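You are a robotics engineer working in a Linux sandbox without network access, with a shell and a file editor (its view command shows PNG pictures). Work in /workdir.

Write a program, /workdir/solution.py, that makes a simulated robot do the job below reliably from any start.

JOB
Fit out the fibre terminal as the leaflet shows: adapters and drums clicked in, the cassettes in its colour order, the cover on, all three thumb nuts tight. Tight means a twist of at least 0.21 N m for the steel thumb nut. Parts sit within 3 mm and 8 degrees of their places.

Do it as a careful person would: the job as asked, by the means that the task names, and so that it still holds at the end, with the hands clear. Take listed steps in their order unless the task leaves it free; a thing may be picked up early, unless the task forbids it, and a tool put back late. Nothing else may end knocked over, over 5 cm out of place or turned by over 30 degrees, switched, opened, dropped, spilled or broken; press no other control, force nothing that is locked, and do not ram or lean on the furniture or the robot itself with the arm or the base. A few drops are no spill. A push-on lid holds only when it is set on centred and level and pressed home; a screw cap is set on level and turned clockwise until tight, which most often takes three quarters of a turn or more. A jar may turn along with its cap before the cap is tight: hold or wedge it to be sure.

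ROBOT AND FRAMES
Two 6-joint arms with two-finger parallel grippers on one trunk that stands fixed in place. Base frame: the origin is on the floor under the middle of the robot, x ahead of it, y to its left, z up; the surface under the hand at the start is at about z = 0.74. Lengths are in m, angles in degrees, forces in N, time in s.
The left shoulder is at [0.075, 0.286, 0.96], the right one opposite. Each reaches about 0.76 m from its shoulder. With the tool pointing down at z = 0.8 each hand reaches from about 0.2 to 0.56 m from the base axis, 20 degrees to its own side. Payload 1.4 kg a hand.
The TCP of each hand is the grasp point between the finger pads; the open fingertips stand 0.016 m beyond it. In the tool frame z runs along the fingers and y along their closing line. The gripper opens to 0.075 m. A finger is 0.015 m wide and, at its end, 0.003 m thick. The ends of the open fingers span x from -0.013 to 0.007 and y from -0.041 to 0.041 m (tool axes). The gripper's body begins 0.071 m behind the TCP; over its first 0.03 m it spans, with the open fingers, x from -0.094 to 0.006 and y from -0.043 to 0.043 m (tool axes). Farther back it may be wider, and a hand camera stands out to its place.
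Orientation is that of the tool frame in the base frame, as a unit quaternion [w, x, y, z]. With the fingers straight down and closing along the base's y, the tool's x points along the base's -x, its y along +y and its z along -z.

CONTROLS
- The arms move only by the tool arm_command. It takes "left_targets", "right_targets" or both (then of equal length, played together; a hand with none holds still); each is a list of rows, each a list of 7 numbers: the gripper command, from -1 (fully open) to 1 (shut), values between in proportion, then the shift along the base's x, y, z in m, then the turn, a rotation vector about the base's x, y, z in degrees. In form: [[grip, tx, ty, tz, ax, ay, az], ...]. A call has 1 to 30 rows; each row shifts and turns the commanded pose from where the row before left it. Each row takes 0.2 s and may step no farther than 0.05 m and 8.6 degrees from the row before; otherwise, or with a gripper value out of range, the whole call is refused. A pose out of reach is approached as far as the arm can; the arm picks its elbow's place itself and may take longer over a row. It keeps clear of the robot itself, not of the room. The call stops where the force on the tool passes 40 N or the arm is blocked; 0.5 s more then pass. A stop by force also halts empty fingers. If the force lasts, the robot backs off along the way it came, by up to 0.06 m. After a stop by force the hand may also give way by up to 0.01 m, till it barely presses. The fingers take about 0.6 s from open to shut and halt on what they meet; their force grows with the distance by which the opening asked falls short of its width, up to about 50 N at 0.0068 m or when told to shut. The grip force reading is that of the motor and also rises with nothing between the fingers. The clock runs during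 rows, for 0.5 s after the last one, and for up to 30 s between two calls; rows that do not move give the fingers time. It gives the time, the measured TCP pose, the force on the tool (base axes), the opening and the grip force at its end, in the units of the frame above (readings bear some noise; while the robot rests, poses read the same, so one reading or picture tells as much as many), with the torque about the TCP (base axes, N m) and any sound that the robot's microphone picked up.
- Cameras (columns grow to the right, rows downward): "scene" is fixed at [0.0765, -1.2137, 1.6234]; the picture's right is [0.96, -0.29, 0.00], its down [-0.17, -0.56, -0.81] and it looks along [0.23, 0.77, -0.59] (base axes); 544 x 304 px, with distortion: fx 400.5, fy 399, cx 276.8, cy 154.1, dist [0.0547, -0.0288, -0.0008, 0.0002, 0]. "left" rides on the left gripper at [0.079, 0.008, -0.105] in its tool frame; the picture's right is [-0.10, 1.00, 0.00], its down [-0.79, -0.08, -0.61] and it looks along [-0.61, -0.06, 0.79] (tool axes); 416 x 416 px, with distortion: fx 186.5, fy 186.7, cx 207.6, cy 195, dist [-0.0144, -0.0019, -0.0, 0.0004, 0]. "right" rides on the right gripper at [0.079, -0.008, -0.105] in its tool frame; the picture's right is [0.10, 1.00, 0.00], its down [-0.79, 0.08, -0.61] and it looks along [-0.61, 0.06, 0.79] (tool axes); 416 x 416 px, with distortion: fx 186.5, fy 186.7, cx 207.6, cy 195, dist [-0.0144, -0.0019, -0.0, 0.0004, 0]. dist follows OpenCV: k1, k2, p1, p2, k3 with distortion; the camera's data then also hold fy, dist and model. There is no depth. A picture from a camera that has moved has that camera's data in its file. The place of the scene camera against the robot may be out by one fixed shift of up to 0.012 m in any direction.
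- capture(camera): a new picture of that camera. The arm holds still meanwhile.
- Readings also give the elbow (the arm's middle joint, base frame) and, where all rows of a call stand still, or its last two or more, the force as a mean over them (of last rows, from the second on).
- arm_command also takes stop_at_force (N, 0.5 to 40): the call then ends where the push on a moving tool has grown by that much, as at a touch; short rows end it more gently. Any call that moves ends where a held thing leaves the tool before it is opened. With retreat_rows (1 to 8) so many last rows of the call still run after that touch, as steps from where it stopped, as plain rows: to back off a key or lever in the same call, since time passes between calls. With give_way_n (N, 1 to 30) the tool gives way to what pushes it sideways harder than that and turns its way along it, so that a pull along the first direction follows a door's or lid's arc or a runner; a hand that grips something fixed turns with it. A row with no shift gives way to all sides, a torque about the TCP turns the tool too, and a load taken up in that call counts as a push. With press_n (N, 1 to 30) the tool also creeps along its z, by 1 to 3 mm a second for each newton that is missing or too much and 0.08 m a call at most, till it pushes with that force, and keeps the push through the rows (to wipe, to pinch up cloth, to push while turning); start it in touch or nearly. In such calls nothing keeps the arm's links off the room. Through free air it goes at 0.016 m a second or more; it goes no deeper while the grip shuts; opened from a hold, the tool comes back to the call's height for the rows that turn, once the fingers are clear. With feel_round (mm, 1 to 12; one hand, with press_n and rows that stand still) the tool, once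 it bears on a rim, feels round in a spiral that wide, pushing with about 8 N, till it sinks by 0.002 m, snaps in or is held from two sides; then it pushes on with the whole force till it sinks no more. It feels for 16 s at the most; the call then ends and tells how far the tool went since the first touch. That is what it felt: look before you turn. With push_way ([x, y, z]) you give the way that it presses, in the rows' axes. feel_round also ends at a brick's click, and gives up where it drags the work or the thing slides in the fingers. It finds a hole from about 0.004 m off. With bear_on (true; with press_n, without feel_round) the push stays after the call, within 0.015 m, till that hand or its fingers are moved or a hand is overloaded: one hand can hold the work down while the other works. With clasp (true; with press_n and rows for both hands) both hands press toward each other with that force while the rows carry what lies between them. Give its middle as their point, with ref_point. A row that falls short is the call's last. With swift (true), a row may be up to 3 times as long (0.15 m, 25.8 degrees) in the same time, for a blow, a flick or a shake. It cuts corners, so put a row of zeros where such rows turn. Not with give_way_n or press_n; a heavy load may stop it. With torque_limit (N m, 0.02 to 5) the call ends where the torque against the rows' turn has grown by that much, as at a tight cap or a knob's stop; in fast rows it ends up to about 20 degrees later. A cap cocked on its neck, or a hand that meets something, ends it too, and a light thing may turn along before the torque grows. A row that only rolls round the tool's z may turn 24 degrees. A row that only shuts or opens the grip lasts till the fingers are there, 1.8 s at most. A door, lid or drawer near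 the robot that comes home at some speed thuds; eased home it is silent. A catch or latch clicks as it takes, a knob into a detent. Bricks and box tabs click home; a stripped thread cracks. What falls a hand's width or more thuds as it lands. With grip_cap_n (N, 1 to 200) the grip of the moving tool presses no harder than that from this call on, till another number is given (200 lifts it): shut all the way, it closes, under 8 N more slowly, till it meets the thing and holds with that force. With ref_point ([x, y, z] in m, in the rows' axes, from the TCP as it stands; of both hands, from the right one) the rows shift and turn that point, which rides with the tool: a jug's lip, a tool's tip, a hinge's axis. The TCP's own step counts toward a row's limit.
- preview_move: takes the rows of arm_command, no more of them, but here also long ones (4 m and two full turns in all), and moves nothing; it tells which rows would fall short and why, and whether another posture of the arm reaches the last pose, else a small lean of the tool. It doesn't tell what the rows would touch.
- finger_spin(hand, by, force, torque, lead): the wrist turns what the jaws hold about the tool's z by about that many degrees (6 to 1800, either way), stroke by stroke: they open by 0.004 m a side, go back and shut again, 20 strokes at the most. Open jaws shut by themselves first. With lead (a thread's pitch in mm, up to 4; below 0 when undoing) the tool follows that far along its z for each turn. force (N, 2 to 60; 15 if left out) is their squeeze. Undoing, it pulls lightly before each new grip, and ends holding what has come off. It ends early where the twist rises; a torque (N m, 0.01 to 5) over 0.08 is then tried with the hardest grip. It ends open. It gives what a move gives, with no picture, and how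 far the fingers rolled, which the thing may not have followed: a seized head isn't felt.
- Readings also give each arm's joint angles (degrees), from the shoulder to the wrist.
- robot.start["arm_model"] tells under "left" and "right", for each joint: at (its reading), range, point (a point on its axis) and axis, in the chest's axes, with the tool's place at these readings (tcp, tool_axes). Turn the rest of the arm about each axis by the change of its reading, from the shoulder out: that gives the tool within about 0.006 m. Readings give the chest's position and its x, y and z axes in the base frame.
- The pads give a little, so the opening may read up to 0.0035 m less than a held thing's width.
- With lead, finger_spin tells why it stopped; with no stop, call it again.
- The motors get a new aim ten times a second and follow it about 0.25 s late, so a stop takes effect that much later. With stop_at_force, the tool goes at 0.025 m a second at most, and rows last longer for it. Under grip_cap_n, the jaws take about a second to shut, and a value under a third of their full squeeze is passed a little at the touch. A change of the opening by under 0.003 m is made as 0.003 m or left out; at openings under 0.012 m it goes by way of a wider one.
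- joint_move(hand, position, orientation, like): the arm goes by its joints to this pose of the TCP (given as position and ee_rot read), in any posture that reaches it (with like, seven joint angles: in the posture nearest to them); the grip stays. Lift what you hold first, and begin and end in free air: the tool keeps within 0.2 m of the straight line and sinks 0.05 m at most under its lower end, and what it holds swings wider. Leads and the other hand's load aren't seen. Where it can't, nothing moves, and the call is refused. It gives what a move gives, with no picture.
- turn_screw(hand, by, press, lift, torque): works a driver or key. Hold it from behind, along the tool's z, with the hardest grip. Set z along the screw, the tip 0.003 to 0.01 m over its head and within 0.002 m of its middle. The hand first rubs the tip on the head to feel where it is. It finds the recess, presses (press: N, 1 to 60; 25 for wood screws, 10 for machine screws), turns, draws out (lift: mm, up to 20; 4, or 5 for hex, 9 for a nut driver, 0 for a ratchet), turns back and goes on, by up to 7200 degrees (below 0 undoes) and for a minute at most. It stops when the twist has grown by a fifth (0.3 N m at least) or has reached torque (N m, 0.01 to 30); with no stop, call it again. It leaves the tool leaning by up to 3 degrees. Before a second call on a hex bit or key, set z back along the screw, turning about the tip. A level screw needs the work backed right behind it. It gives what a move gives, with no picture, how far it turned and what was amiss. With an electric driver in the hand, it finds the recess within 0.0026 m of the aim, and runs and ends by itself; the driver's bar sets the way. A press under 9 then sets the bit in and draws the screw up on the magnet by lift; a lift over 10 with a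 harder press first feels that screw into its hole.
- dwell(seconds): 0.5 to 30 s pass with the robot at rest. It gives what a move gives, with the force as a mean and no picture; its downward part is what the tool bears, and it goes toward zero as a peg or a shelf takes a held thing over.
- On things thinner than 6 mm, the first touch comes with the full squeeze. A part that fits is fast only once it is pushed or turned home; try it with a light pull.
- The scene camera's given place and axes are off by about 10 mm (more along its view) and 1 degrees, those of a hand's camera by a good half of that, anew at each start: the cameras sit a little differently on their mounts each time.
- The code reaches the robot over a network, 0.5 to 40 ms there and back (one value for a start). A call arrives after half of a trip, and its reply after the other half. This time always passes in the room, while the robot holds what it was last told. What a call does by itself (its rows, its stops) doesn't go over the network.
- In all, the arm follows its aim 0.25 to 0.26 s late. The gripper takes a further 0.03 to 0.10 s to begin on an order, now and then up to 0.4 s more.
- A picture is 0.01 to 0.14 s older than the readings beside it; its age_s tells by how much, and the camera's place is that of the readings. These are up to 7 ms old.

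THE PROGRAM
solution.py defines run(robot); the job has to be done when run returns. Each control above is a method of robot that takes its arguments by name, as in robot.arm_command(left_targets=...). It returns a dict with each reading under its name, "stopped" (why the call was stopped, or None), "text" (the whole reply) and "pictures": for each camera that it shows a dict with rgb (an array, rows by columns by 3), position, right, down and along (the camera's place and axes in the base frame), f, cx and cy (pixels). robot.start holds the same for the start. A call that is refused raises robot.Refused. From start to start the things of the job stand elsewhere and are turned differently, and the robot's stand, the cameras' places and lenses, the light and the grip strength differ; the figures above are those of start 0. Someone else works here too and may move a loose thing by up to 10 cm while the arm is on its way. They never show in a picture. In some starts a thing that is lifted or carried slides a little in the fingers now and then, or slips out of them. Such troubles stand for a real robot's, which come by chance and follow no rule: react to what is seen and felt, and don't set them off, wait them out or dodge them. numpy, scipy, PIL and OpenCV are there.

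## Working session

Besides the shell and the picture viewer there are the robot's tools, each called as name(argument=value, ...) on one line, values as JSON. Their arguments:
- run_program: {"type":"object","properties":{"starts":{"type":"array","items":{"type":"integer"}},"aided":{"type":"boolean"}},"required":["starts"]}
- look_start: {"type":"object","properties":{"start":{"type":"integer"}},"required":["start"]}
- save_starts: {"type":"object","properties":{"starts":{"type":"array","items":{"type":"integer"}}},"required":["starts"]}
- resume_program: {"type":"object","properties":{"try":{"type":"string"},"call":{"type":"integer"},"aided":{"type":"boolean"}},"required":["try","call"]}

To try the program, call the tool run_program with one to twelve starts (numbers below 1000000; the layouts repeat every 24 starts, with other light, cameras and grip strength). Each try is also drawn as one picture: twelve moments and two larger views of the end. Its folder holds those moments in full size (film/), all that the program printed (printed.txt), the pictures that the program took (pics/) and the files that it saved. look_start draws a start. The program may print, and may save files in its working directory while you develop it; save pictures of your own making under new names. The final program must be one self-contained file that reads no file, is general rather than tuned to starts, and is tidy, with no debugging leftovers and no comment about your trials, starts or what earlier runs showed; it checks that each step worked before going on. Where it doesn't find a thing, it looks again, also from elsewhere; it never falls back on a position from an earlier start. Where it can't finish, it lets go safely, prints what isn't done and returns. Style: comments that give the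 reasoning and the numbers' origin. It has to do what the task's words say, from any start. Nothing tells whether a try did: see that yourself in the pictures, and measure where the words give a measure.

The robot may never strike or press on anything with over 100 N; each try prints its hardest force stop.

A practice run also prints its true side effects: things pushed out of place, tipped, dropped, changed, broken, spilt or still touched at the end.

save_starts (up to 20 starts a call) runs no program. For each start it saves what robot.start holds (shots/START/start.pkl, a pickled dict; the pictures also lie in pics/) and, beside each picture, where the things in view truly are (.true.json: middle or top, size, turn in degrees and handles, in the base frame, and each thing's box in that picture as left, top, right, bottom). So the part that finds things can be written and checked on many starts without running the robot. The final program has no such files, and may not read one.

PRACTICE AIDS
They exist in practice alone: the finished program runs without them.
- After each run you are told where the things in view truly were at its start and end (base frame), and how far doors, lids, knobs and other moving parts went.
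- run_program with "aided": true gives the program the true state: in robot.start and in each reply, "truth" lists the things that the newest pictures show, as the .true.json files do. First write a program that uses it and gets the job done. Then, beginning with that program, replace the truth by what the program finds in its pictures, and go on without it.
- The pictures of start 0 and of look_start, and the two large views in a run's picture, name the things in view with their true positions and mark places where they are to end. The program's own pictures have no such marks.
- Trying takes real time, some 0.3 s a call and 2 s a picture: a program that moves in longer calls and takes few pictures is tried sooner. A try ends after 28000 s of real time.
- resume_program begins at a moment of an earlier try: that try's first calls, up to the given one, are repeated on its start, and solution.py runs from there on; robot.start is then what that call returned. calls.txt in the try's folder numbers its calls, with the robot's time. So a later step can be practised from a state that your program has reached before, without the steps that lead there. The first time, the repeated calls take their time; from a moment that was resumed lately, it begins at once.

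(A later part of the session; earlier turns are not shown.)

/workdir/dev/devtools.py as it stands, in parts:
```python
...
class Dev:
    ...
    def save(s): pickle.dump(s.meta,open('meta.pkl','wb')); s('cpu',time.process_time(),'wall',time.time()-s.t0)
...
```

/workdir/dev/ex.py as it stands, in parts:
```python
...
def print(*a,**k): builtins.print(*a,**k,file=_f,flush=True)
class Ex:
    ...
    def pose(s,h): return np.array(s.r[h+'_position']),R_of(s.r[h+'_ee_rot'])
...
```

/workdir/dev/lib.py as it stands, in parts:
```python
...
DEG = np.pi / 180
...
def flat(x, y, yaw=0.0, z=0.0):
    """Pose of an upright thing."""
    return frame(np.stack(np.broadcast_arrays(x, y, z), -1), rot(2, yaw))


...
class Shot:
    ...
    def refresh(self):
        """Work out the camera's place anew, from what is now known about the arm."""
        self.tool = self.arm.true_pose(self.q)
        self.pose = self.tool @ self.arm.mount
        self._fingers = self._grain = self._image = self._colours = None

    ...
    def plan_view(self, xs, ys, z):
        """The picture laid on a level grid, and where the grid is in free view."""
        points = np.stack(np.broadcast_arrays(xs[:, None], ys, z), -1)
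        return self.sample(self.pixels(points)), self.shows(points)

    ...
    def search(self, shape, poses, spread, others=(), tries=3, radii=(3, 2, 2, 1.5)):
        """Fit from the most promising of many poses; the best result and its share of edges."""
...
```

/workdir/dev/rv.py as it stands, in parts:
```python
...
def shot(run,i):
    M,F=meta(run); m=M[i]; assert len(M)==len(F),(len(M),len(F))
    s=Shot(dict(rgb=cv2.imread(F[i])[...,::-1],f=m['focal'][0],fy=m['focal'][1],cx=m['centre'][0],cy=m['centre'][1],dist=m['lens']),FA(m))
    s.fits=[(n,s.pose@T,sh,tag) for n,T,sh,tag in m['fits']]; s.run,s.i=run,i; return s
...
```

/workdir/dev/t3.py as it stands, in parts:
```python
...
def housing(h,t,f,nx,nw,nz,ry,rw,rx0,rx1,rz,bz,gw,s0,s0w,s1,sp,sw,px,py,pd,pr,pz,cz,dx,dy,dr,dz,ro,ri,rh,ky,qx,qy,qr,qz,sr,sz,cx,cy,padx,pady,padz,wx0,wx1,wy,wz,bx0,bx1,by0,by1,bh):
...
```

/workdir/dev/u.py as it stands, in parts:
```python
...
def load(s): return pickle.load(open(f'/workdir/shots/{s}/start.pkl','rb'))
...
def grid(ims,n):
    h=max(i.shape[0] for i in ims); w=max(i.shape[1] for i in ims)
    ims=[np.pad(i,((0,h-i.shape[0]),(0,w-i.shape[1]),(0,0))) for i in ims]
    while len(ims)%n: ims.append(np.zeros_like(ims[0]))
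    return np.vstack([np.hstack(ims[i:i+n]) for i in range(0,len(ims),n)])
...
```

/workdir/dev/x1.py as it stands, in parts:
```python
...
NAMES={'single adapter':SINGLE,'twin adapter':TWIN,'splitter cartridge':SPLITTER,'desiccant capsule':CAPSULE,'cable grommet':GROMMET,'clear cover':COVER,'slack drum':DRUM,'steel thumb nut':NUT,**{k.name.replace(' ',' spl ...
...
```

View /workdir/start0/pics/000_scene.png

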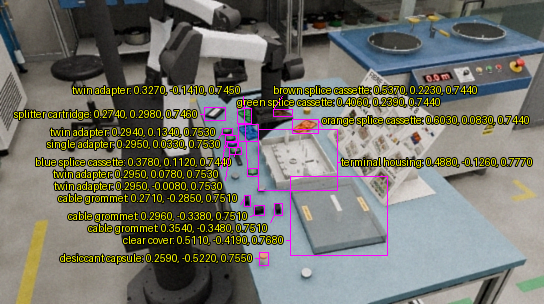

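```bash
cd /workdir/runs; ls; ls 011_start104 | head; for d in 011_*; do echo == $d; grep -E "fit_arms" $d/log.txt | tail -1 | cut -c1-220; done; grep -h -E "====|push|RESULT" 011_start104/log.txt | cut -c1-170 | head -70
```

```text
002_start1
003_start0
004_start0
004_start24
006_start0
007_start1
007_start12
007_start13
007_start14
007_start17
007_start18
007_start2
007_start22
007_start23
007_start3
007_start7
007_start9
008_start0
008_start24
008_start48
009_start0
009_start24
010_start20
010_start8
011_start100
011_start101
011_start104
011_start110
011_start111
011_start112
011_start114
011_start115
011_start116
011_start118
011_start96
011_start99
calls.txt
film
film.png
log.txt
meta.pkl
pics
printed.txt
solution.py
survey.pkl
== 011_start100
[60s p15] fit_arms 16 [524.5  -8.6] [-89.7  -1.2   0.    0.4   0.8  -4.1   2.1  -0.5  -0.4  -0.   -0.7   0.3   0.2   1.1  -2.5  -0.3   0.4   0.8  -0.2] rms [0.8 0.8 1.  0.6 0.9 0.6]
== 011_start101
[61s p15] fit_arms 16 [518.9 -72.7] [-92.7   0.7   0.5   0.    1.6   1.7   4.   -0.2  -0.8   0.2   0.3   0.    0.3   0.9   1.   -0.   -0.4   0.1  -0.3] rms [0.7 0.7 0.8 0.6 0.7 0.6]
== 011_start104
[72s p16] fit_arms 16 [497.5  37.5] [-89.9   0.1   0.8  -0.3   2.7  -1.4   1.2   0.3   0.4   0.3  -0.4   0.7  -0.1   2.4  -1.    1.5   0.   -0.4  -0.3] rms [1.4 2.  2.  1.3 1.1 0.5]
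== 011_start110
[72s p16] fit_arms 16 [529.4   2.9] [-84.9  -1.6  -0.7   0.6  -3.2  -0.3  -0.7  -0.4  -0.3  -0.1  -1.7   0.    0.4   0.6  -0.4  -1.7   0.3  -0.2  -0. ] rms [1.6 1.4 1.6 1.1 1.1 0.6]
== 011_start111
[62s p15] fit_arms 16 [545.8 -70.3] [-98.4  -0.1   0.    0.5   0.7   1.    1.5   0.1  -0.5   0.2  -0.8   1.6  -1.4   4.4   0.9   1.5   0.1  -0.1   0.3] rms [2.6 3.5 3.6 2.3 1.4 0.6]
== 011_start112
[66s p15] fit_arms 14 [492.5 -77.4] [-92.6  -2.5   0.1  -0.1  -0.7  -1.2   2.2  -0.1  -0.3   0.2  -1.6  -0.1   1.    2.8   0.8  -1.5   0.7  -0.1  -0. ] rms [0.6 0.8 0.8 0.7 0.9 0.5]
== 011_start114
[60s p15] fit_arms 14 [ 450.7 -107.6] [-90.5   1.7   0.5   0.2   3.3   2.    4.9   0.5  -0.2   0.3   0.7  -0.1   0.2   0.5  -0.2  -1.6  -0.2  -0.1  -0.2] rms [0.7 0.7 0.6 0.6 0.8 0.5]
== 011_start115
[61s p15] fit_arms 16 [519.3  42.2] [-89.    0.3   0.4  -0.    1.6   1.3   0.1  -0.4  -0.1  -0.    0.2   0.6  -0.1   2.3   1.7  -1.9  -0.8  -0.5  -0.3] rms [1.2 1.9 1.9 1.1 0.9 0.4]
== 011_start116
[57s p15] fit_arms 16 [498.7 -40.6] [-99.6  -0.4  -2.    2.6  -4.1   0.1   2.4  -0.4  -0.1  -0.1  -0.5  -0.5   0.7  -1.4  -0.4   2.2  -0.2  -0.2  -0.2] rms [1.4 2.  2.2 1.8 1.6 0.6]
== 011_start118
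[67s p15] fit_arms 14 [ 468.2 -125.1] [-91.   -0.4   0.1   0.   -4.5   1.1  -0.9  -0.5  -0.1   0.3  -1.    0.   -0.2  -2.    0.6  -4.    0.1  -0.1  -0.3] rms [0.9 0.9 0.6 0.5 1.  0.8]
== 011_start96
[55s p15] fit_arms 16 [ 485.8 -119.9] [-91.5   0.8   0.9  -0.1   2.6  -0.7   2.8  -0.    0.1   0.3  -0.1  -0.3   0.6  -0.3  -2.1  -0.2   0.7  -0.3  -0.1] rms [1.  0.8 1.  0.6 0.7 0.6]
== 011_start99
[56s p15] fit_arms 16 [504.4 -19.1] [-86.4  -0.3   0.5  -0.2   2.4  -1.9  -2.8   0.1  -0.4  -0.1  -1.3   0.9  -0.5   3.1  -2.4  -2.5   0.4  -0.4   0.1] rms [1.6 2.3 2.2 1.3 1.  0.6]
[104s p28] ==== blue adapter left 8 3.61 0.0 0.0
[167s p38] push 3 [-1.1  0.1  1.8 -0.2  0.1 -0.3] [-0.2  0.2  4. ] []
[168s p38] push 8 [-1.5  0.1  0.9 -0.3 -0.  -0.1] [ 1.1 -0.5  8.2] []
[168s p38] push 14 [-1.3 -0.6 -0.6 -0.4 -0.  -0.2] [ 0.5 -0.9 14.3] []
[169s p38] push 19 [-0.  -1.6 -2.4 -0.5  0.  -0.2] [ 1.2  0.8 19.9] ['heard: snap']
[169s p39] pushed pic [-0.7  0.1  1.  -0.1  0.2 -0.2] 0.9 0.82 slip [ 0.1 -0.  -0.1  0.   0.1 -0. ] H [ 1.  -1.9 -3.7 -0.4 -0.1 -0.1]
[172s p41] RESULT blue adapter [ 0.  -0.   0.1  0.3  0.5 -0.1] 0.95 0.88
[172s p41] ==== splitter left 35 2.78 0.0 0.0
[204s p47] push 3 [ 0.5 -0.7  0.5 -0.5  0.1 -0.3] [-8.5  3.1  2. ] []
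[204s p47] push 8 [-0.5 -0.1 -0.8 -0.4 -0.1 -0.2] [ 4.4 -1.8  7. ] []
[205s p47] push 14 [ 0.1 -1.6 -3.2 -0.7  0.2 -0.3] [ 2.3 -1.7 11.1] []
[205s p48] pushed pic [ 2.8 -3.4 -1.6 -0.6 -0.8  0.8] 0.54 0.51 slip [ 0.3  0.  -0.1  0.  -0.3 -0. ] H [-3.3  3.1 -0.8 -0.1  0.6 -1.1]
[209s p50] RESULT splitter [ 0.1  0.1 -0.1  0.1 -0.4 -0. ] 0.77 0.81
[209s p50] ==== blue cassette left 16 3.44 0.0 0.0
[247s p58] push 3 [ 0.8  0.3 -0.2 -0.1 -1.   0.2] [-0.7  1.1  3.9] []
[248s p58] push 8 [ 1.1  0.  -1.1 -0.1 -0.9  0.2] [ 2.7 -0.9  7.6] []
[249s p58] push 14 [ 1.3 -0.5 -3.  -0.3 -1.   0. ] [-1.3  1.6 13.1] []
[249s p59] pushed pic [ 0.7  0.5  0.9  0.1 -1.2  0.1] 0.72 0.78 slip [-0.1  0.   0.2  0.  -0.1  0. ] H [ 0.3 -1.1 -3.6 -0.3  0.2 -0.1]
[253s p61] RESULT blue cassette [ 0.4  0.6  0.7 -0.1 -0.7 -0.2] 0.85 0.87
[253s p61] ==== orange cassette left 8 1.82 0.0 0.0
[282s p67] ==== green adapter left 8 3.65 0.0 0.0
[293s p70] ==== drum left 8 3.88 105.0 75.0
[317s p76] push 3 [-2.7  0.5 10.  -0.1  0.6 -0.1] [-2.8  2.2  8.1] []
[318s p76] push 8 [-2.8  1.4  8.6 -0.1  0.6 -0. ] [-2.7  0.1 12.2] []
[319s p76] push 14 [-2.9  1.1  7.6 -0.1  0.7 -0. ] [-0.2 -0.6 16.6] []
[319s p76] push 19 [-3.2  0.4  6.3 -0.   0.9 -0. ] [-2.   0.3 20.6] []
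[320s p76] push 24 [-4.3  0.7  4.8  0.1  0.9 -0.1] [-0.7 -0.6 25.9] []
[321s p76] push 28 [-5.8  0.2  3.   0.1  1.2 -0.1] [-1.6 -0.5 28.6] []
[321s p77] pushed pic [ 3.6 -0.5  3.2 -0.2  0.8 -1.8] 0.63 0.4 slip [ 0.1  0.   0.   0.  -0.4 -0. ] H [-3.3 -7.1 -0.5  0.1  0.4  1.6]
[324s p79] RESULT drum [ 0.  -0.1  4.6  2.1 -3.6 -0. ] 0.78 0.82
[324s p79] ==== capsule right 16 3.74 255.0 135.0
[389s p88] push 3 [ 0.5 -0.3  3.2  0.3 -1.3  0.1] [3.6 3.6 3.3] []
[390s p88] push 8 [ 0.2  0.   2.   0.3 -1.5  0.1] [4.  3.8 9.6] []
[390s p88] push 14 [-0.3  0.9 -0.1  0.3 -0.8  0.2] [ 0.2 -0.4 14.6] []
[390s p89] pushed pic [ 0.  -0.4  2.4  0.3 -1.6  0.1] 0.77 0.8 slip [ 0.3  0.1  0.  -0.  -0.5 -0. ] H [-1.  -1.  -2.5 -0.2 -0.1  0.1]
[394s p91] RESULT capsule [ 0.  -0.1 -1.5  1.7  0.5 -0. ] 0.63 0.76
```

```bash
cd /workdir/runs; python3 - <<'E'
import glob,re
for d in sorted(glob.glob('011_*')):
    cur=None
    for l in open(d+'/log.txt'):
        l=re.sub(r'^\[\S+ (p\d+)\] ',r'\1 ',l.strip())
        if '====' in l:
            if cur: print(cur)
            w=l.split('==== ')[1]; cur=f"{d[9:]:>3} {l.split()[0]} "+' '.join(w.split()[:-3])+' |'
        elif ' push ' in l:
            m=re.match(r'p\d+ push (\d+) \[(.*?)\]',l); z=m.group(2).split()[2]; cur+=f" {m.group(1)}:{z}"+('*' if 'snap' in l else '')+('!' if 'heard' in l and 'snap' not in l else '')
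        elif 'LAND' in l or 'ENTER' in l:
            if 'heard' in l: cur+=' '+l.split()[1][0]+'('+l.split('heard')[1][:12]+')'
        elif 'RESULT' in l:
            m=re.search(r'\[(.*?)\] (\S+)',l); cur+=' => '+(('z'+m.group(1).split()[2]+' s'+m.group(2)) if m else l.split('RESULT')[1][-12:])
        elif 'TROUBLE' in l: cur+=' TROUBLE'+l.split('TROUBLE')[1][:70]
    print(cur)
E
```

```text
100 p27 drum left 16 | 3:6.4 8:4.3 14:2.8 19:1.* => z-0.3 s0.83
100 p38 capsule right 16 | 3:1.5 8:0.5 14:-1.3 => z-1.1 s0.74
100 p49 grommet right 8 | 3:0.4 8:-0.1 14:-0.9 19:-1.7 24:-3.2 28:-4.5 => z-0.7 s0.91
100 p63 blue adapter left 28 | L(: snap) 3:1.3 8:0.2 14:-1.4 19:-2.9 24:-4.7 28:-6.7 => z-1.7 s0.4
101 p27 blue adapter right 8 | 3:1.4 8:-0. 14:-0.9 19:-3.2* => z0.2 s0.87
101 p38 splitter right 28 | L(: snap) 3:-0.1 8:-1.7 14:-2.9 => z-1.2 s0.58
101 p49 green adapter right 8 | L(: snap) 3:2.5 8:1.3 14:0.3 19:-0.4 24:-1.5 28:-3.4 => z0.2 s0.91
101 p61 drum left 16 | 3:3.9 8:3.2 14:0.6* => z-0.2 s0.82
101 p70 capsule right 8 | =>  not entered
104 p28 blue adapter left 8 | 3:1.8 8:0.9 14:-0.6 19:-2.4* => z0.1 s0.95
104 p41 splitter left 35 | L(: snap) 3:0.5 8:-0.8 14:-3.2 => z-0.1 s0.77
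104 p50 blue cassette left 16 | 3:-0.2 8:-1.1 14:-3. => z0.7 s0.85
104 p61 orange cassette left 8 | TROUBLE the left arm stopped in row 5 (left hand): the force on the tool pass
104 p67 green adapter left 8 | TROUBLE width
104 p70 drum left 8 | 3:10. 8:8.6 14:7.6 19:6.3 24:4.8 28:3. => z4.6 s0.78
104 p79 capsule right 16 | 3:3.2 8:2. 14:-0.1 => z-1.5 s0.63
110 p28 blue adapter left 8 | 3:0. 8:-0.1 14:-0.5 19:-0.9 24:-3.1* => z-0.1 s0.9
110 p39 orange cassette left 35 | L(: snap) 3:0.8 8:0.3 14:-1. => z-1.5 s0.69
110 p51 green adapter left 8 | 3:0.9 8:-0.1 14:-0.6 19:-1. 24:-3.1* => z0.2 s0.95
110 p62 capsule right 16 | 3:2.2 8:1.3 14:0.4 => z-1.7 s0.68
110 p72 grommet right 8 | 3:2.6 8:1.9 14:0.7 19:-0.4 24:-1.4 28:-3.2 => z0.1 s0.98
111 p27 drum left 28 | 3:3.5 8:1.7 14:-0.7 19:-3.2* => z-0.3 s0.63
111 p37 capsule right 16 | 3:2. 8:0.4 14:-1.2 => z-2.3 s0.8
111 p47 grommet right 8 | 3:3. 8:1.8 14:0.1 19:-0.7 24:-2.3 28:-4.5 => z-0.4 s0.93
111 p60 cover right 22 | TROUBLE the right arm stopped in row 19 (right hand): the force on the tool p
111 p63 blue adapter left 28 | L(: snap) 3:0.7 8:-1.1 14:-2.3 19:-3.9 24:-7.3* => z-0. s0.93
111 p76 green adapter right 8 | TROUBLE width
112 p27 drum left 16 | 3:4. 8:3.7 14:2.2 19:0.7 24:-1.* => z-0.6 s0.8
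112 p36 capsule right 8 | 3:1.1 8:-0.1 14:-1.7 => z-2.9 s0.68
112 p45 grommet left 8 | L(: snap) =>  not entered
112 p54 cover right 8 | 3:3.6 8:2.5 14:0.7 => z-2.3 s0.6
114 p27 drum left 8 | TROUBLE width
114 p30 capsule right 8 | 3:-0.4 8:-1.8 14:-2.4 => z-2.7 s0.62
114 p40 grommet right 8 | 3:-0.3 8:-0.9 14:-1.2 19:-1.6 24:-2.3 28:-3.4 => z-1.4 s0.91
114 p52 cover right 8 | 3:1.5 8:0.3 14:-1.3 => z-1. s0.6
115 p27 blue adapter left 8 | 3:-0.2 8:-1.1 14:-2.1 19:-3. 24:-4.4 28:-7.* => z0.1 s0.96
115 p38 blue cassette left 22 | TROUBLE the left arm stopped in row 1 (left hand): the force on the tool pass
115 p40 green adapter left 8 | L(: snap) 3:0. 8:-0.8 14:-2.3 19:-4.1* => z0.4 s0.95
115 p54 capsule right 22 | =>  not entered
116 p27 drum left 16 | 3:8.3 8:7.7 14:7.3 19:6.5 24:4.5 28:-0.8 => z-3. s0.0
116 p36 capsule right 8 |
118 p27 capsule right 8 | 3:1.7 8:1.2 14:0.7 => z-2.5 s0.7
118 p36 grommet right 8 | =>  not entered
118 p47 cover right 8 | 3:-0.3 8:-0.9 14:-1.4 => z0. s0.69
 96 p27 blue adapter left 8 | 3:-0.5 8:-1.6 14:-2.9 19:-5.* => z0.1 s0.92
 96 p38 blue cassette right 22 | 3:0.4 8:-0.8 14:-1.6 => z0.2 s0.82
 96 p49 green adapter right 8 | 3:3.2 8:2.7 14:1.8 19:1.3 24:0.6 28:-0.4 => z6.1 s0.7
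 96 p58 capsule right 8 | 3:-0.9 8:-1.8 14:-2.4 => z-1.3 s0.7
 96 p69 grommet right 8 | 3:-0.1 8:-0.7 14:-1.3 19:-1.5 24:-2.1 28:-3.4 => z-0.5 s0.94
 96 p82 cover right 8 | 3:-0.9 8:-2.3 14:-3.1 => z-2.7 s0.65
 99 p27 blue adapter left 8 | 3:-0.3 8:-0.8 14:-2.1 19:-3.4 24:-4.4 28:-5.4 => z0.9 s0.93
 99 p37 green adapter left 8 | 3:1.9 8:0.6 14:-1.1 19:-2. 24:-4.4* => z0.2 s0.94
 99 p47 drum left 8 | L(: snap) 3:2.6 8:1.8 14:0.1 19:-1.2 24:-3.3* => z-0.4 s0.81
 99 p56 capsule right 16 | =>  not entered
 99 p67 grommet right 8 | 3:0.6 8:-1. 14:-1.9 19:-3. 24:-4. 28:-5.2 => z-0.6 s0.96
```

```bash
cd /workdir/dev; cat u.py t19.py ba2.py t20.py; grep -E "p(4[6-9]|5[0-9]|60)\]" ../runs/011_start101/log.txt | cut -c1-200 | grep -E "LAND|ENTER|push|====|out"
```

```text
import pickle, numpy as np, cv2, json, glob, os
def load(s): return pickle.load(open(f'/workdir/shots/{s}/start.pkl','rb'))
def up(im,k=3,interp=cv2.INTER_CUBIC): return cv2.resize(im,None,fx=k,fy=k,interpolation=interp)
def save(n,im): cv2.imwrite(f'/workdir/v/{n}.png',np.ascontiguousarray(im[...,::-1]) if im.ndim==3 else im)
def grid(ims,n):
    h=max(i.shape[0] for i in ims); w=max(i.shape[1] for i in ims)
    ims=[np.pad(i,((0,h-i.shape[0]),(0,w-i.shape[1]),(0,0))) for i in ims]
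    while len(ims)%n: ims.append(np.zeros_like(ims[0]))
    return np.vstack([np.hstack(ims[i:i+n]) for i in range(0,len(ims),n)])
def rect(shot,T,o,ex,ey,w,h,k):
    """plane picture: o = mm point at top-left, ex/ey unit dirs, w,h mm, k px/mm"""
    from geo import app
    X,Y=np.meshgrid(np.arange(int(w*k))/k,np.arange(int(h*k))/k)
    P=(np.array(o)+X[...,None]*np.array(ex)+Y[...,None]*np.array(ey))/1e3
    uv=shot.px(app(T,P)); im=shot.at(uv,shot.rgb).astype(float)
    im[(uv<0).any(-1)|(uv>415).any(-1)]=np.nan
    return im
def ruled(im,x0,y0,k,sy=-1,step=10):
    im=np.nan_to_num(im).clip(0,255).astype('u1').copy(); h,w=im.shape[:2]
    for x in range(-200,200,step):
        u=int(round((x-x0)*k))
        if 0<=u<w:
            cv2.putText(im,str(x),(u-8,10),0,.35,(200,0,0))
            for y in range(-200,200,step):
                v=int(round((y-y0)*k*sy))
                if 0<=v<h: cv2.circle(im,(u,v),1,(255,0,0),-1); cv2.putText(im,str(y),(0,v+3),0,.35,(0,0,200))
    return im
from lib import *; from u import *; import time,sys
from x1 import NAMES
D=pickle.load(open('sv007.pkl','rb')); ims=[]
COL=dict(green=(0,200,0),blue=(0,0,255),yellow=(255,230,0),orange=(255,120,0),brown=(120,60,0),black=(0,0,0),pale=(255,255,255),table=(130,200,220))
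for st in map(int,sys.argv[1:]):
    b,S,tr=D[st]; t=time.time()
    for a in b.arms: a.table_colour=np.log([160.,183,190])
    for n,s in enumerate(S):
        s.refresh(); im=np.full((416,416,3),(200,0,200),'u1')
        for k,c in COL.items(): im[s.colours[k]]=c
        im=im[::-1,::-1].copy(); raw=s.rgb[::-1,::-1].copy()
        h=s.pose[2,3]*1.2; xs=np.arange(max(200,s.pose[0,3]-h),min(820,s.pose[0,3]+h),2); ys=np.arange(max(-620,s.pose[1,3]-h),min(620,s.pose[1,3]+h),2)
        for k in KINDS:
            for m,P in spot(s,k,xs,ys,0,[(HOUSING.shape,b.housing.pose)]):
                u=415-s.pixels(apply(P,[0,0,k.height])); cv2.putText(raw,f'{k.name[0]}{k.name.split()[-1][:2]}{int(m*100)}',(int(u[0])-14,int(u[1])),0,.33,(255,0,0),1,cv2.LINE_AA)
        if n in (0,1,2,3,4,5,6,7): ims.append(np.vstack([raw[170:],im[170:]]))
    print(st,time.time()-t)
save('a',grid(ims,4))
"""parametric bundle adjustment on lib shapes: views = [shot,pose,sigma,anchor,others]"""
from lib import *
def ba(build,par,views,radii=(3,2,2,1.5,1.5),fixed=(),psig=2.,spacing=1.):
    keys=[k for k in par if k not in fixed]; par=dict(par); p0=dict(par); K=len(keys)
    for R in radii:
        M=Shape(*build(**par),spacing=spacing); Ms=[Shape(*build(**{**par,k:par[k]+.002}),spacing=spacing) for k in keys]; data=[]
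        for s,T,sig,anchor,others in views:
            P,D,E=s.visible(M,T,others); eye=inverse(T@np.eye(4))@s.pose[:,3]
            d,w,Jm=s.measure(T,P,D,E,R); Jp=[]
            for m in Ms:
                Q,DD,EE=m.edges(eye[:3]); dd=((Q[None]-P[:,None])**2).sum(-1)+(1-abs(D@DD.T)); j=dd.argmin(1)
                Jp.append(((Q[j]-P)*Jm[:,:3]).sum(1)/.002*(dd.min(1)<1e-3))
            data.append((Jm,np.array(Jp).T,d,w))
        N=K+6*len(views); x=np.zeros(N)
        for it in range(5):
            H=np.zeros((N,N)); b=np.zeros(N); rs=[]
            for j,(Jm,Jp,d,w0) in enumerate(data):
                idx=np.r_[0:K,K+6*j:K+6*j+6]; A=np.c_[Jp,Jm]; r=d-A@x[idx]; w=w0/(1+(r/(R*.25 if it else R*.6))**2)**1.5
                H[np.ix_(idx,idx)]+=A.T@(A*w[:,None]); b[idx]+=A.T@(w*d); rs.append(np.mean((abs(r)<.8)&(w0>0)))
                Pm=np.diag(1/np.array(views[j][2])**2); H[np.ix_(idx[K:],idx[K:])]+=Pm; b[idx[K:]]+=Pm@step_to(views[j][1],views[j][3])
            H[:K,:K]+=np.eye(K)/psig**2; b[:K]+=np.array([p0[k]-par[k] for k in keys])/psig**2
            x=np.linalg.solve(H,b)
        for k,dx in zip(keys,x): par[k]+=float(dx)
        for j,v in enumerate(views): v[1]=nudged(v[1],x[K+6*j:K+6*j+6])
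    sd=np.sqrt(np.diag(np.linalg.inv(H))[:K])
    print(' '.join(f'{k}={par[k]:.2f}({s:.2f})' for k,s in zip(keys,sd))); print('inl',np.round(np.percentile(rs,[0,25,50,75,100]),2),len(rs))
    return par
def overlay(shot,items,k=3,crop=None,flip=True,rad=.8):
    im=cv2.resize(shot.rgb,None,fx=k,fy=k,interpolation=cv2.INTER_CUBIC); allp=[]
    for shape,T in items:
        P=shot.visible(shape,T)[0]
        if not len(P): continue
        U=(shot.pixels(apply(T,P))+.5)*k-.5; allp.append(U)
        for u in U*(rad>0)-9*(rad==0): cv2.circle(im,(int(u[0]*16),int(u[1]*16)),int(rad*12),(255,0,0),-1,cv2.LINE_AA,4)
    if crop:
        c=np.clip(allp[0].mean(0) if allp else np.array([208.,208])*k,crop/2,416*k-crop/2).astype(int)-crop//2; im=im[c[1]:c[1]+crop,c[0]:c[0]+crop]
    return im[::-1,::-1].copy() if flip else im
from rv import *; from ba2 import ba
from x1 import six
def views(runs,name,tags,minshare=.75,every=1):
    V=[]
    for run in runs:
        M,F=meta(run)
        for i,m in enumerate(M):
            for n,T,sh,tag in m['fits']:
                if n==name and tag in tags and sh>minshare: s=shot(run,i); P=s.pose@T; V.append([s,P,[5,5,5,.02,.02,.05],P,()])
    return V[::every]
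def ad(half,L=13.7,h=9.3,fl=4.6,ft=1.5,cw=4.7,cx=6.4,c0=1,c1=8.3,cl=19,lab=4.5):
    boxes=[(-half,half,-L,L,0,h)]+mirrored((half,half+fl,-ft,ft,0,h),y=False)
    for x in ([0] if half<10 else [-cx,cx]): boxes+=mirrored((x-cw,x+cw,L,cl,c0,c1),x=False)
    return boxes,[],[((-half,y,h),(half,y,h)) for y in (-lab,lab)]
if __name__=='__main__':
  R=['010_start8','010_start20']
  for name,half in (('green adapter',12.9),('blue adapter',6.4)):
    for tags in (('pick',),('lift','high','low'),('peck',)):
        V=views(R,name,tags,every=2 if tags==('peck',) else 1); print(name,tags)
        ba(ad,dict(half=half,L=13.7,h=9.3,fl=4.6,ft=1.5,cw=4.7,cx=6.4,c0=1,c1=8.3,cl=19,lab=4.5),V,fixed=('L',),psig=1)
[175s p46] push 3 [-1.9 -0.4 -0.1 -0.4  0.3  0.1] [0.3 0.1 3.2] []
[175s p46] push 8 [-2.4  0.1 -1.7 -0.1  0.5  0.4] [-3.  -0.9  6.9] []
[176s p46] push 14 [-2.8  0.3 -2.9 -0.1  0.7  0.3] [ 4.6  1.4 13.3] []
[176s p47] pushed pic [-0.6  1.5 -0.6 -0.3  0.2 -0.1] 0.49 0.62 slip [ 0.1 -0.1 -0.1  0.1  0.  -0.1] H [ 2.5  1.  -2.8 -0.3 -0.6  0.3]
[180s p49] ==== green adapter right 8 3.65 180.0 180.0
[198s p54] LAND green adapter False [-1.1  1.   4.3  0.3 -0.1  0.1] 
[208s p55] ENTER green adapter peck False 10.5 [-2.4  0.3  6.7] [-1.3  1.5  6.5] [-1.2 -1.1  6.3] [-0.9  0.   6.5] [-0.4  0.2  6.8] [-0.5  0.   6.5] [-0.5 -0.   6.7] [0.3 0.4 6.4] [0.2 0.2 6.3] [-0.1 
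[210s p55] LAND green adapter False [2.2 0.7 5.  0.5 0.1 0.1] 
[212s p56] ENTER green adapter slide True 1.8 [-0.6 -0.2  6.7] [2.3 1.  3.1] 
[213s p56] out [ 1.6 -1.9 12.5  0.3  0.2 -0.1] [-2.5 -1.7 -1.5]
[215s p56] LAND green adapter False [-0.1  0.7  4.2  0.5 -0.1  0.1] 
[234s p57] ENTER green adapter feel False 19.0 [-1.9 -0.   6.7] [-3.  -1.   2.8] [-2.3 -0.8  5.1] 
[236s p57] LAND green adapter True [-1.3 -0.1  2.8  0.1  0.2 -0.2] heard: snap
[237s p58] push 3 [-2.  -0.7  2.5 -0.2  0.9 -0.4] [2.  1.6 4.9] []
[238s p58] push 8 [-1.7  0.1  1.3 -0.3  0.9 -0.3] [-4.8 -2.5  8.7] []
[238s p58] push 14 [-2.   0.5  0.3 -0.2  1.  -0.3] [ 0.3  1.1 14.8] []
[239s p58] push 19 [-2.2  0.7 -0.4 -0.1  0.9 -0.4] [-0.2  0.6 19. ] []
[240s p58] push 24 [-2.4  1.  -1.5 -0.1  0.9 -0.1] [-0.8  1.6 24.5] []
[240s p58] push 28 [-3.5  3.3 -3.4  0.4  1.1 -0.2] [ 0.2 -0.1 27.8] []
[240s p59] pushed pic [-1.4 -0.2  1.7 -0.4  1.2 -0.2] 0.87 0.78 slip [ 0.3  0.  -0.1  0.   0.2 -0. ] H [ 1.9 -3.8 -6.  -0.8 -0.1 -0. ]
```

```bash
cd /workdir/dev; export OMP_NUM_THREADS=1 OPENBLAS_NUM_THREADS=1; cat > t21.py <<'E'
from rv import *
ims=[]
for st in (96,99,100,101,104,110,111,112,114,115,116,118):
    run=f'011_start{st}'; H,tr,n0=pickle.load(open(f'../runs/{run}/survey.pkl','rb'))
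    for i in (2,8):
        s=shot(run,n0+i); im=s.rgb[::-1,::-1][130:].copy(); cv2.putText(im,f'{st}',(3,14),0,.45,(255,0,0),1,cv2.LINE_AA); ims.append(im)
save('a',grid(ims,4))
E
python t21.py
```

```text
(no output)
```

View /workdir/v/a.png

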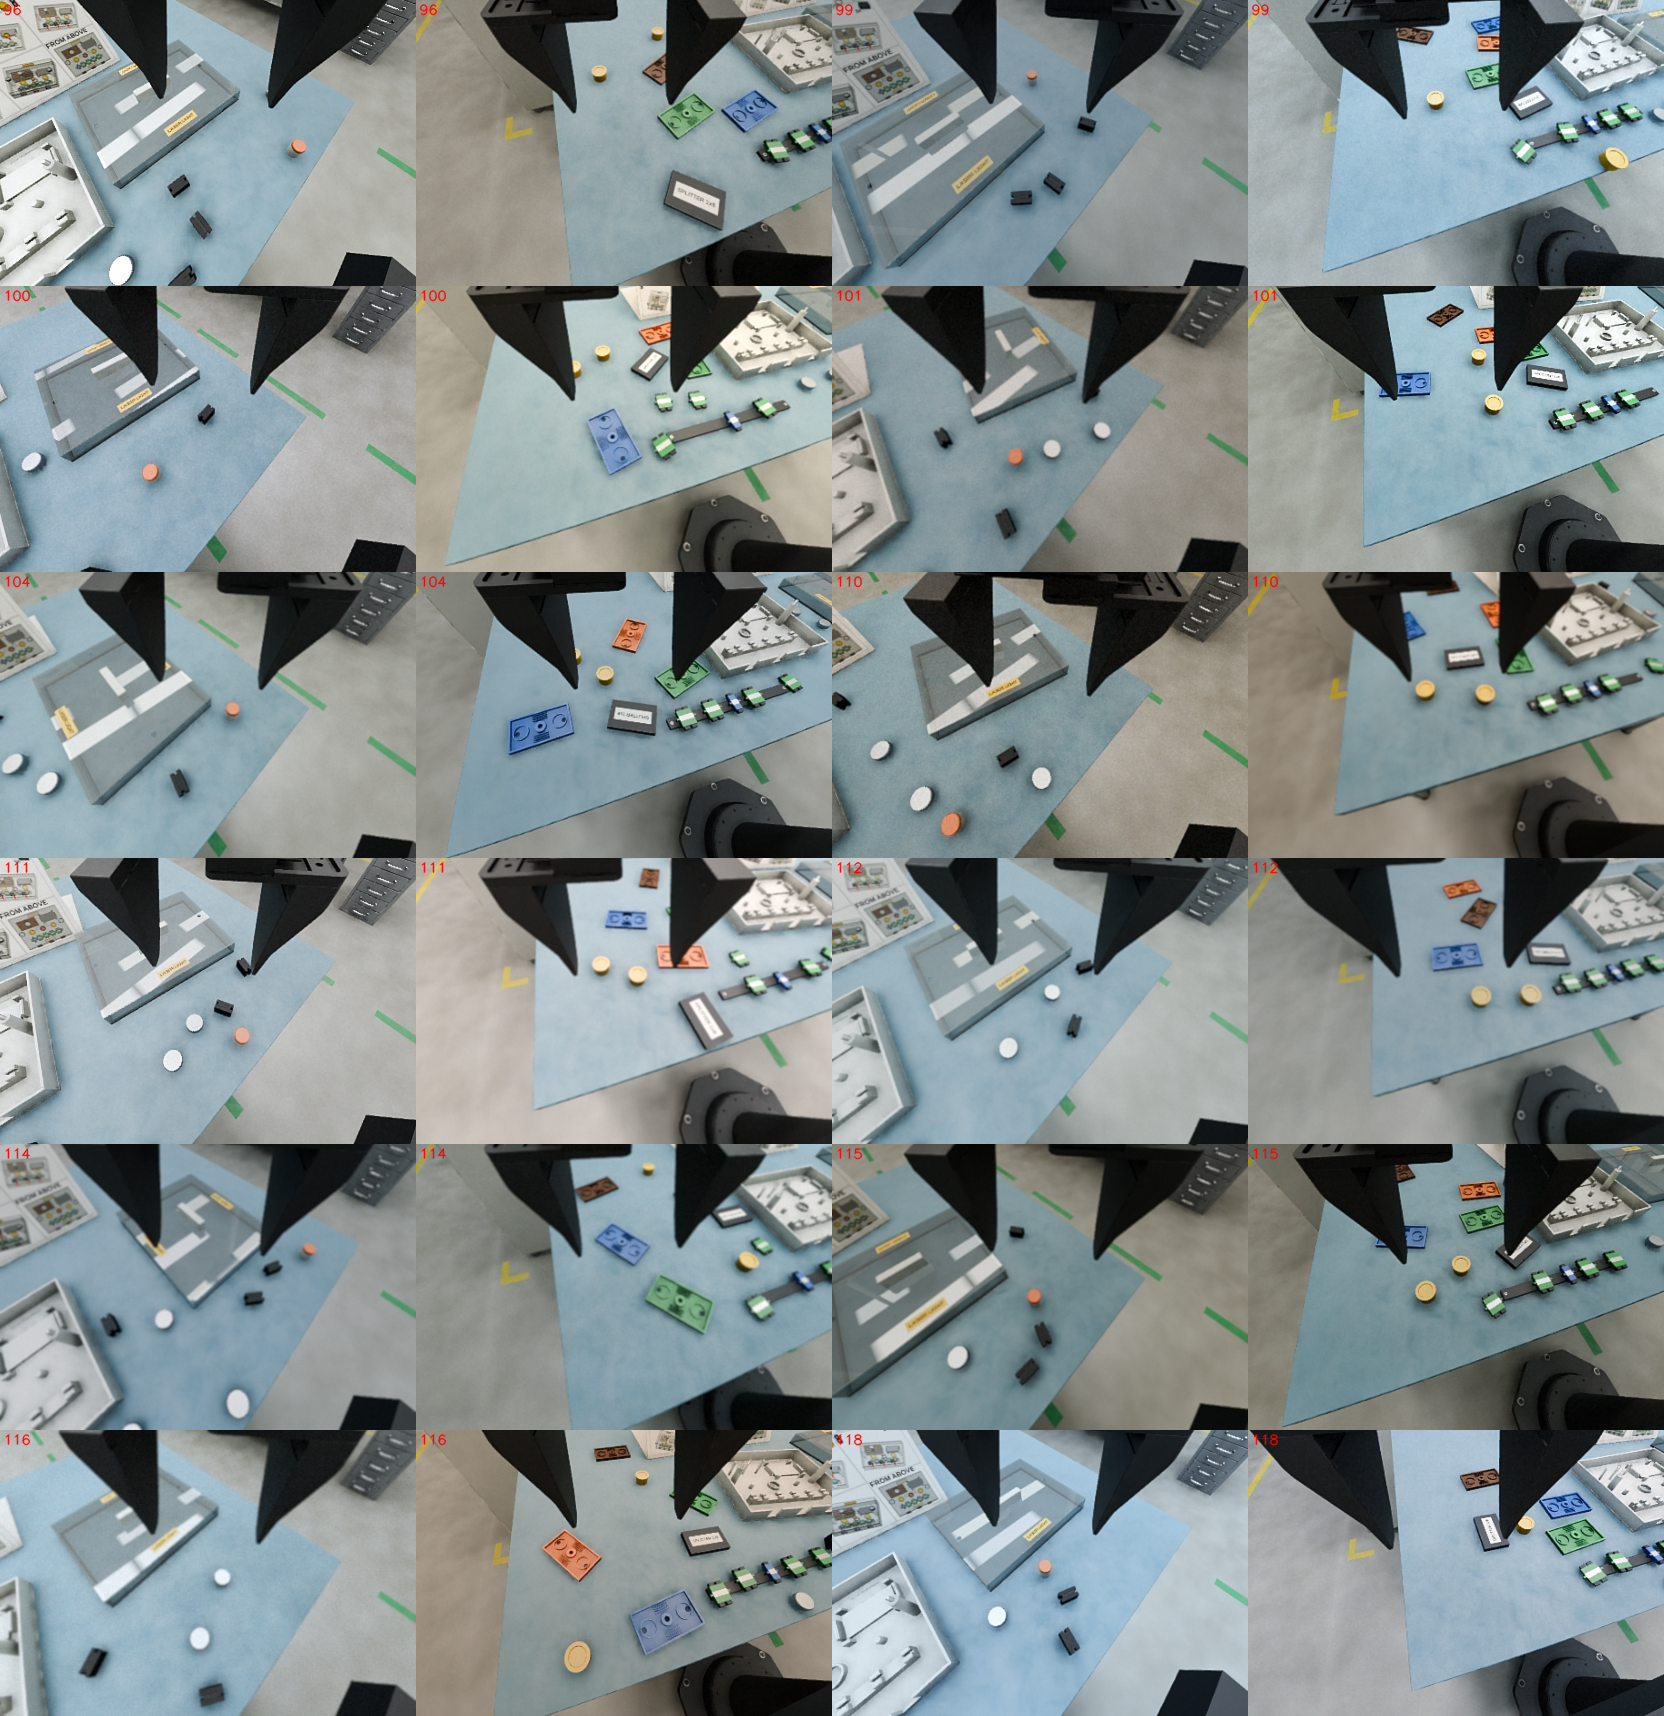

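```bash
cd /workdir/dev; export OMP_NUM_THREADS=1 OPENBLAS_NUM_THREADS=1; cat > sv.py <<'E'
"""survey data of runs 011 and 007: surveys() yields (name, housing pose, truth things [(kind,pose,tilt)], shots)"""
from rv import *
from x1 import NAMES
S011=(96,99,100,101,104,110,111,112,114,115,116,118); S007=(1,2,3,7,9,12,13,14,17,18,22,23)
_D={}
def survey(st):
    if st in S011:
        run=f'011_start{st}'; H,tr,n0=pickle.load(open(f'/workdir/runs/{run}/survey.pkl','rb')); S=[shot(run,n0+i) for i in range(12)]
        A={}
        for s in S: s.arm=A.setdefault(s.arm.name,s.arm); s.arm.table_colour=np.log([160.,183,190]); s.refresh()
    else:
        if not _D: _D.update(pickle.load(open('/workdir/dev/sv007.pkl','rb')))
        b,S,tr=_D[st]; H=b.housing.pose
        for a in b.arms: a.table_colour=np.log([160.,183,190])
        for s in S: s.refresh()
    if isinstance(tr,dict): tr=list(tr.values())
    h=[t for t in tr if 'housing' in t['name']][0]; off=H[:2,3]-np.array(h['centre'][:2])*1e3
    T=[(NAMES[t['name']],flat(*(np.array(t['centre'][:2])*1e3+off),t['yaw']*DEG,t['foot_top_z'][0]*1e3-740),t['tilt']) for t in tr if t['name'] in NAMES]
    return H,T,S
def mosaic(S,z=0,pitch=2):
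    xs,ys=np.arange(860,180,-pitch),np.arange(680,-680,-pitch); acc=0; W=1e-9; bare=0; n=0
    for s in S:
        v,seen=s.plan_view(xs,ys,z); P=np.stack(np.broadcast_arrays(xs[:,None],ys,z),-1); d=P-s.pose[:3,3]
        w=seen*(abs(d[...,2])/np.linalg.norm(d,axis=-1))**12; acc=acc+v*w[...,None]; W=W+w
    return (acc/W[...,None]).clip(0,255).astype('u1'),xs,ys
E
cat > t22.py <<'E'
from sv import *
ims=[]
for st in map(int,sys.argv[1:]):
    H,T,S=survey(st); im,xs,ys=mosaic(S); cv2.putText(im,f'{st} n={len(S)}',(3,14),0,.45,(255,0,0),1,cv2.LINE_AA)
    for x in range(200,900,100): cv2.putText(im,str(x),(650,(860-x)//2+3),0,.35,(255,0,0))
    for y in range(-600,700,100): cv2.putText(im,str(y),((680-y)//2-10,336),0,.35,(255,0,0))
    ims.append(im)
save('a',grid(ims,2))
E
python t22.py 96 101 111 116 1 23 12 7
```

```text
(no output)
```

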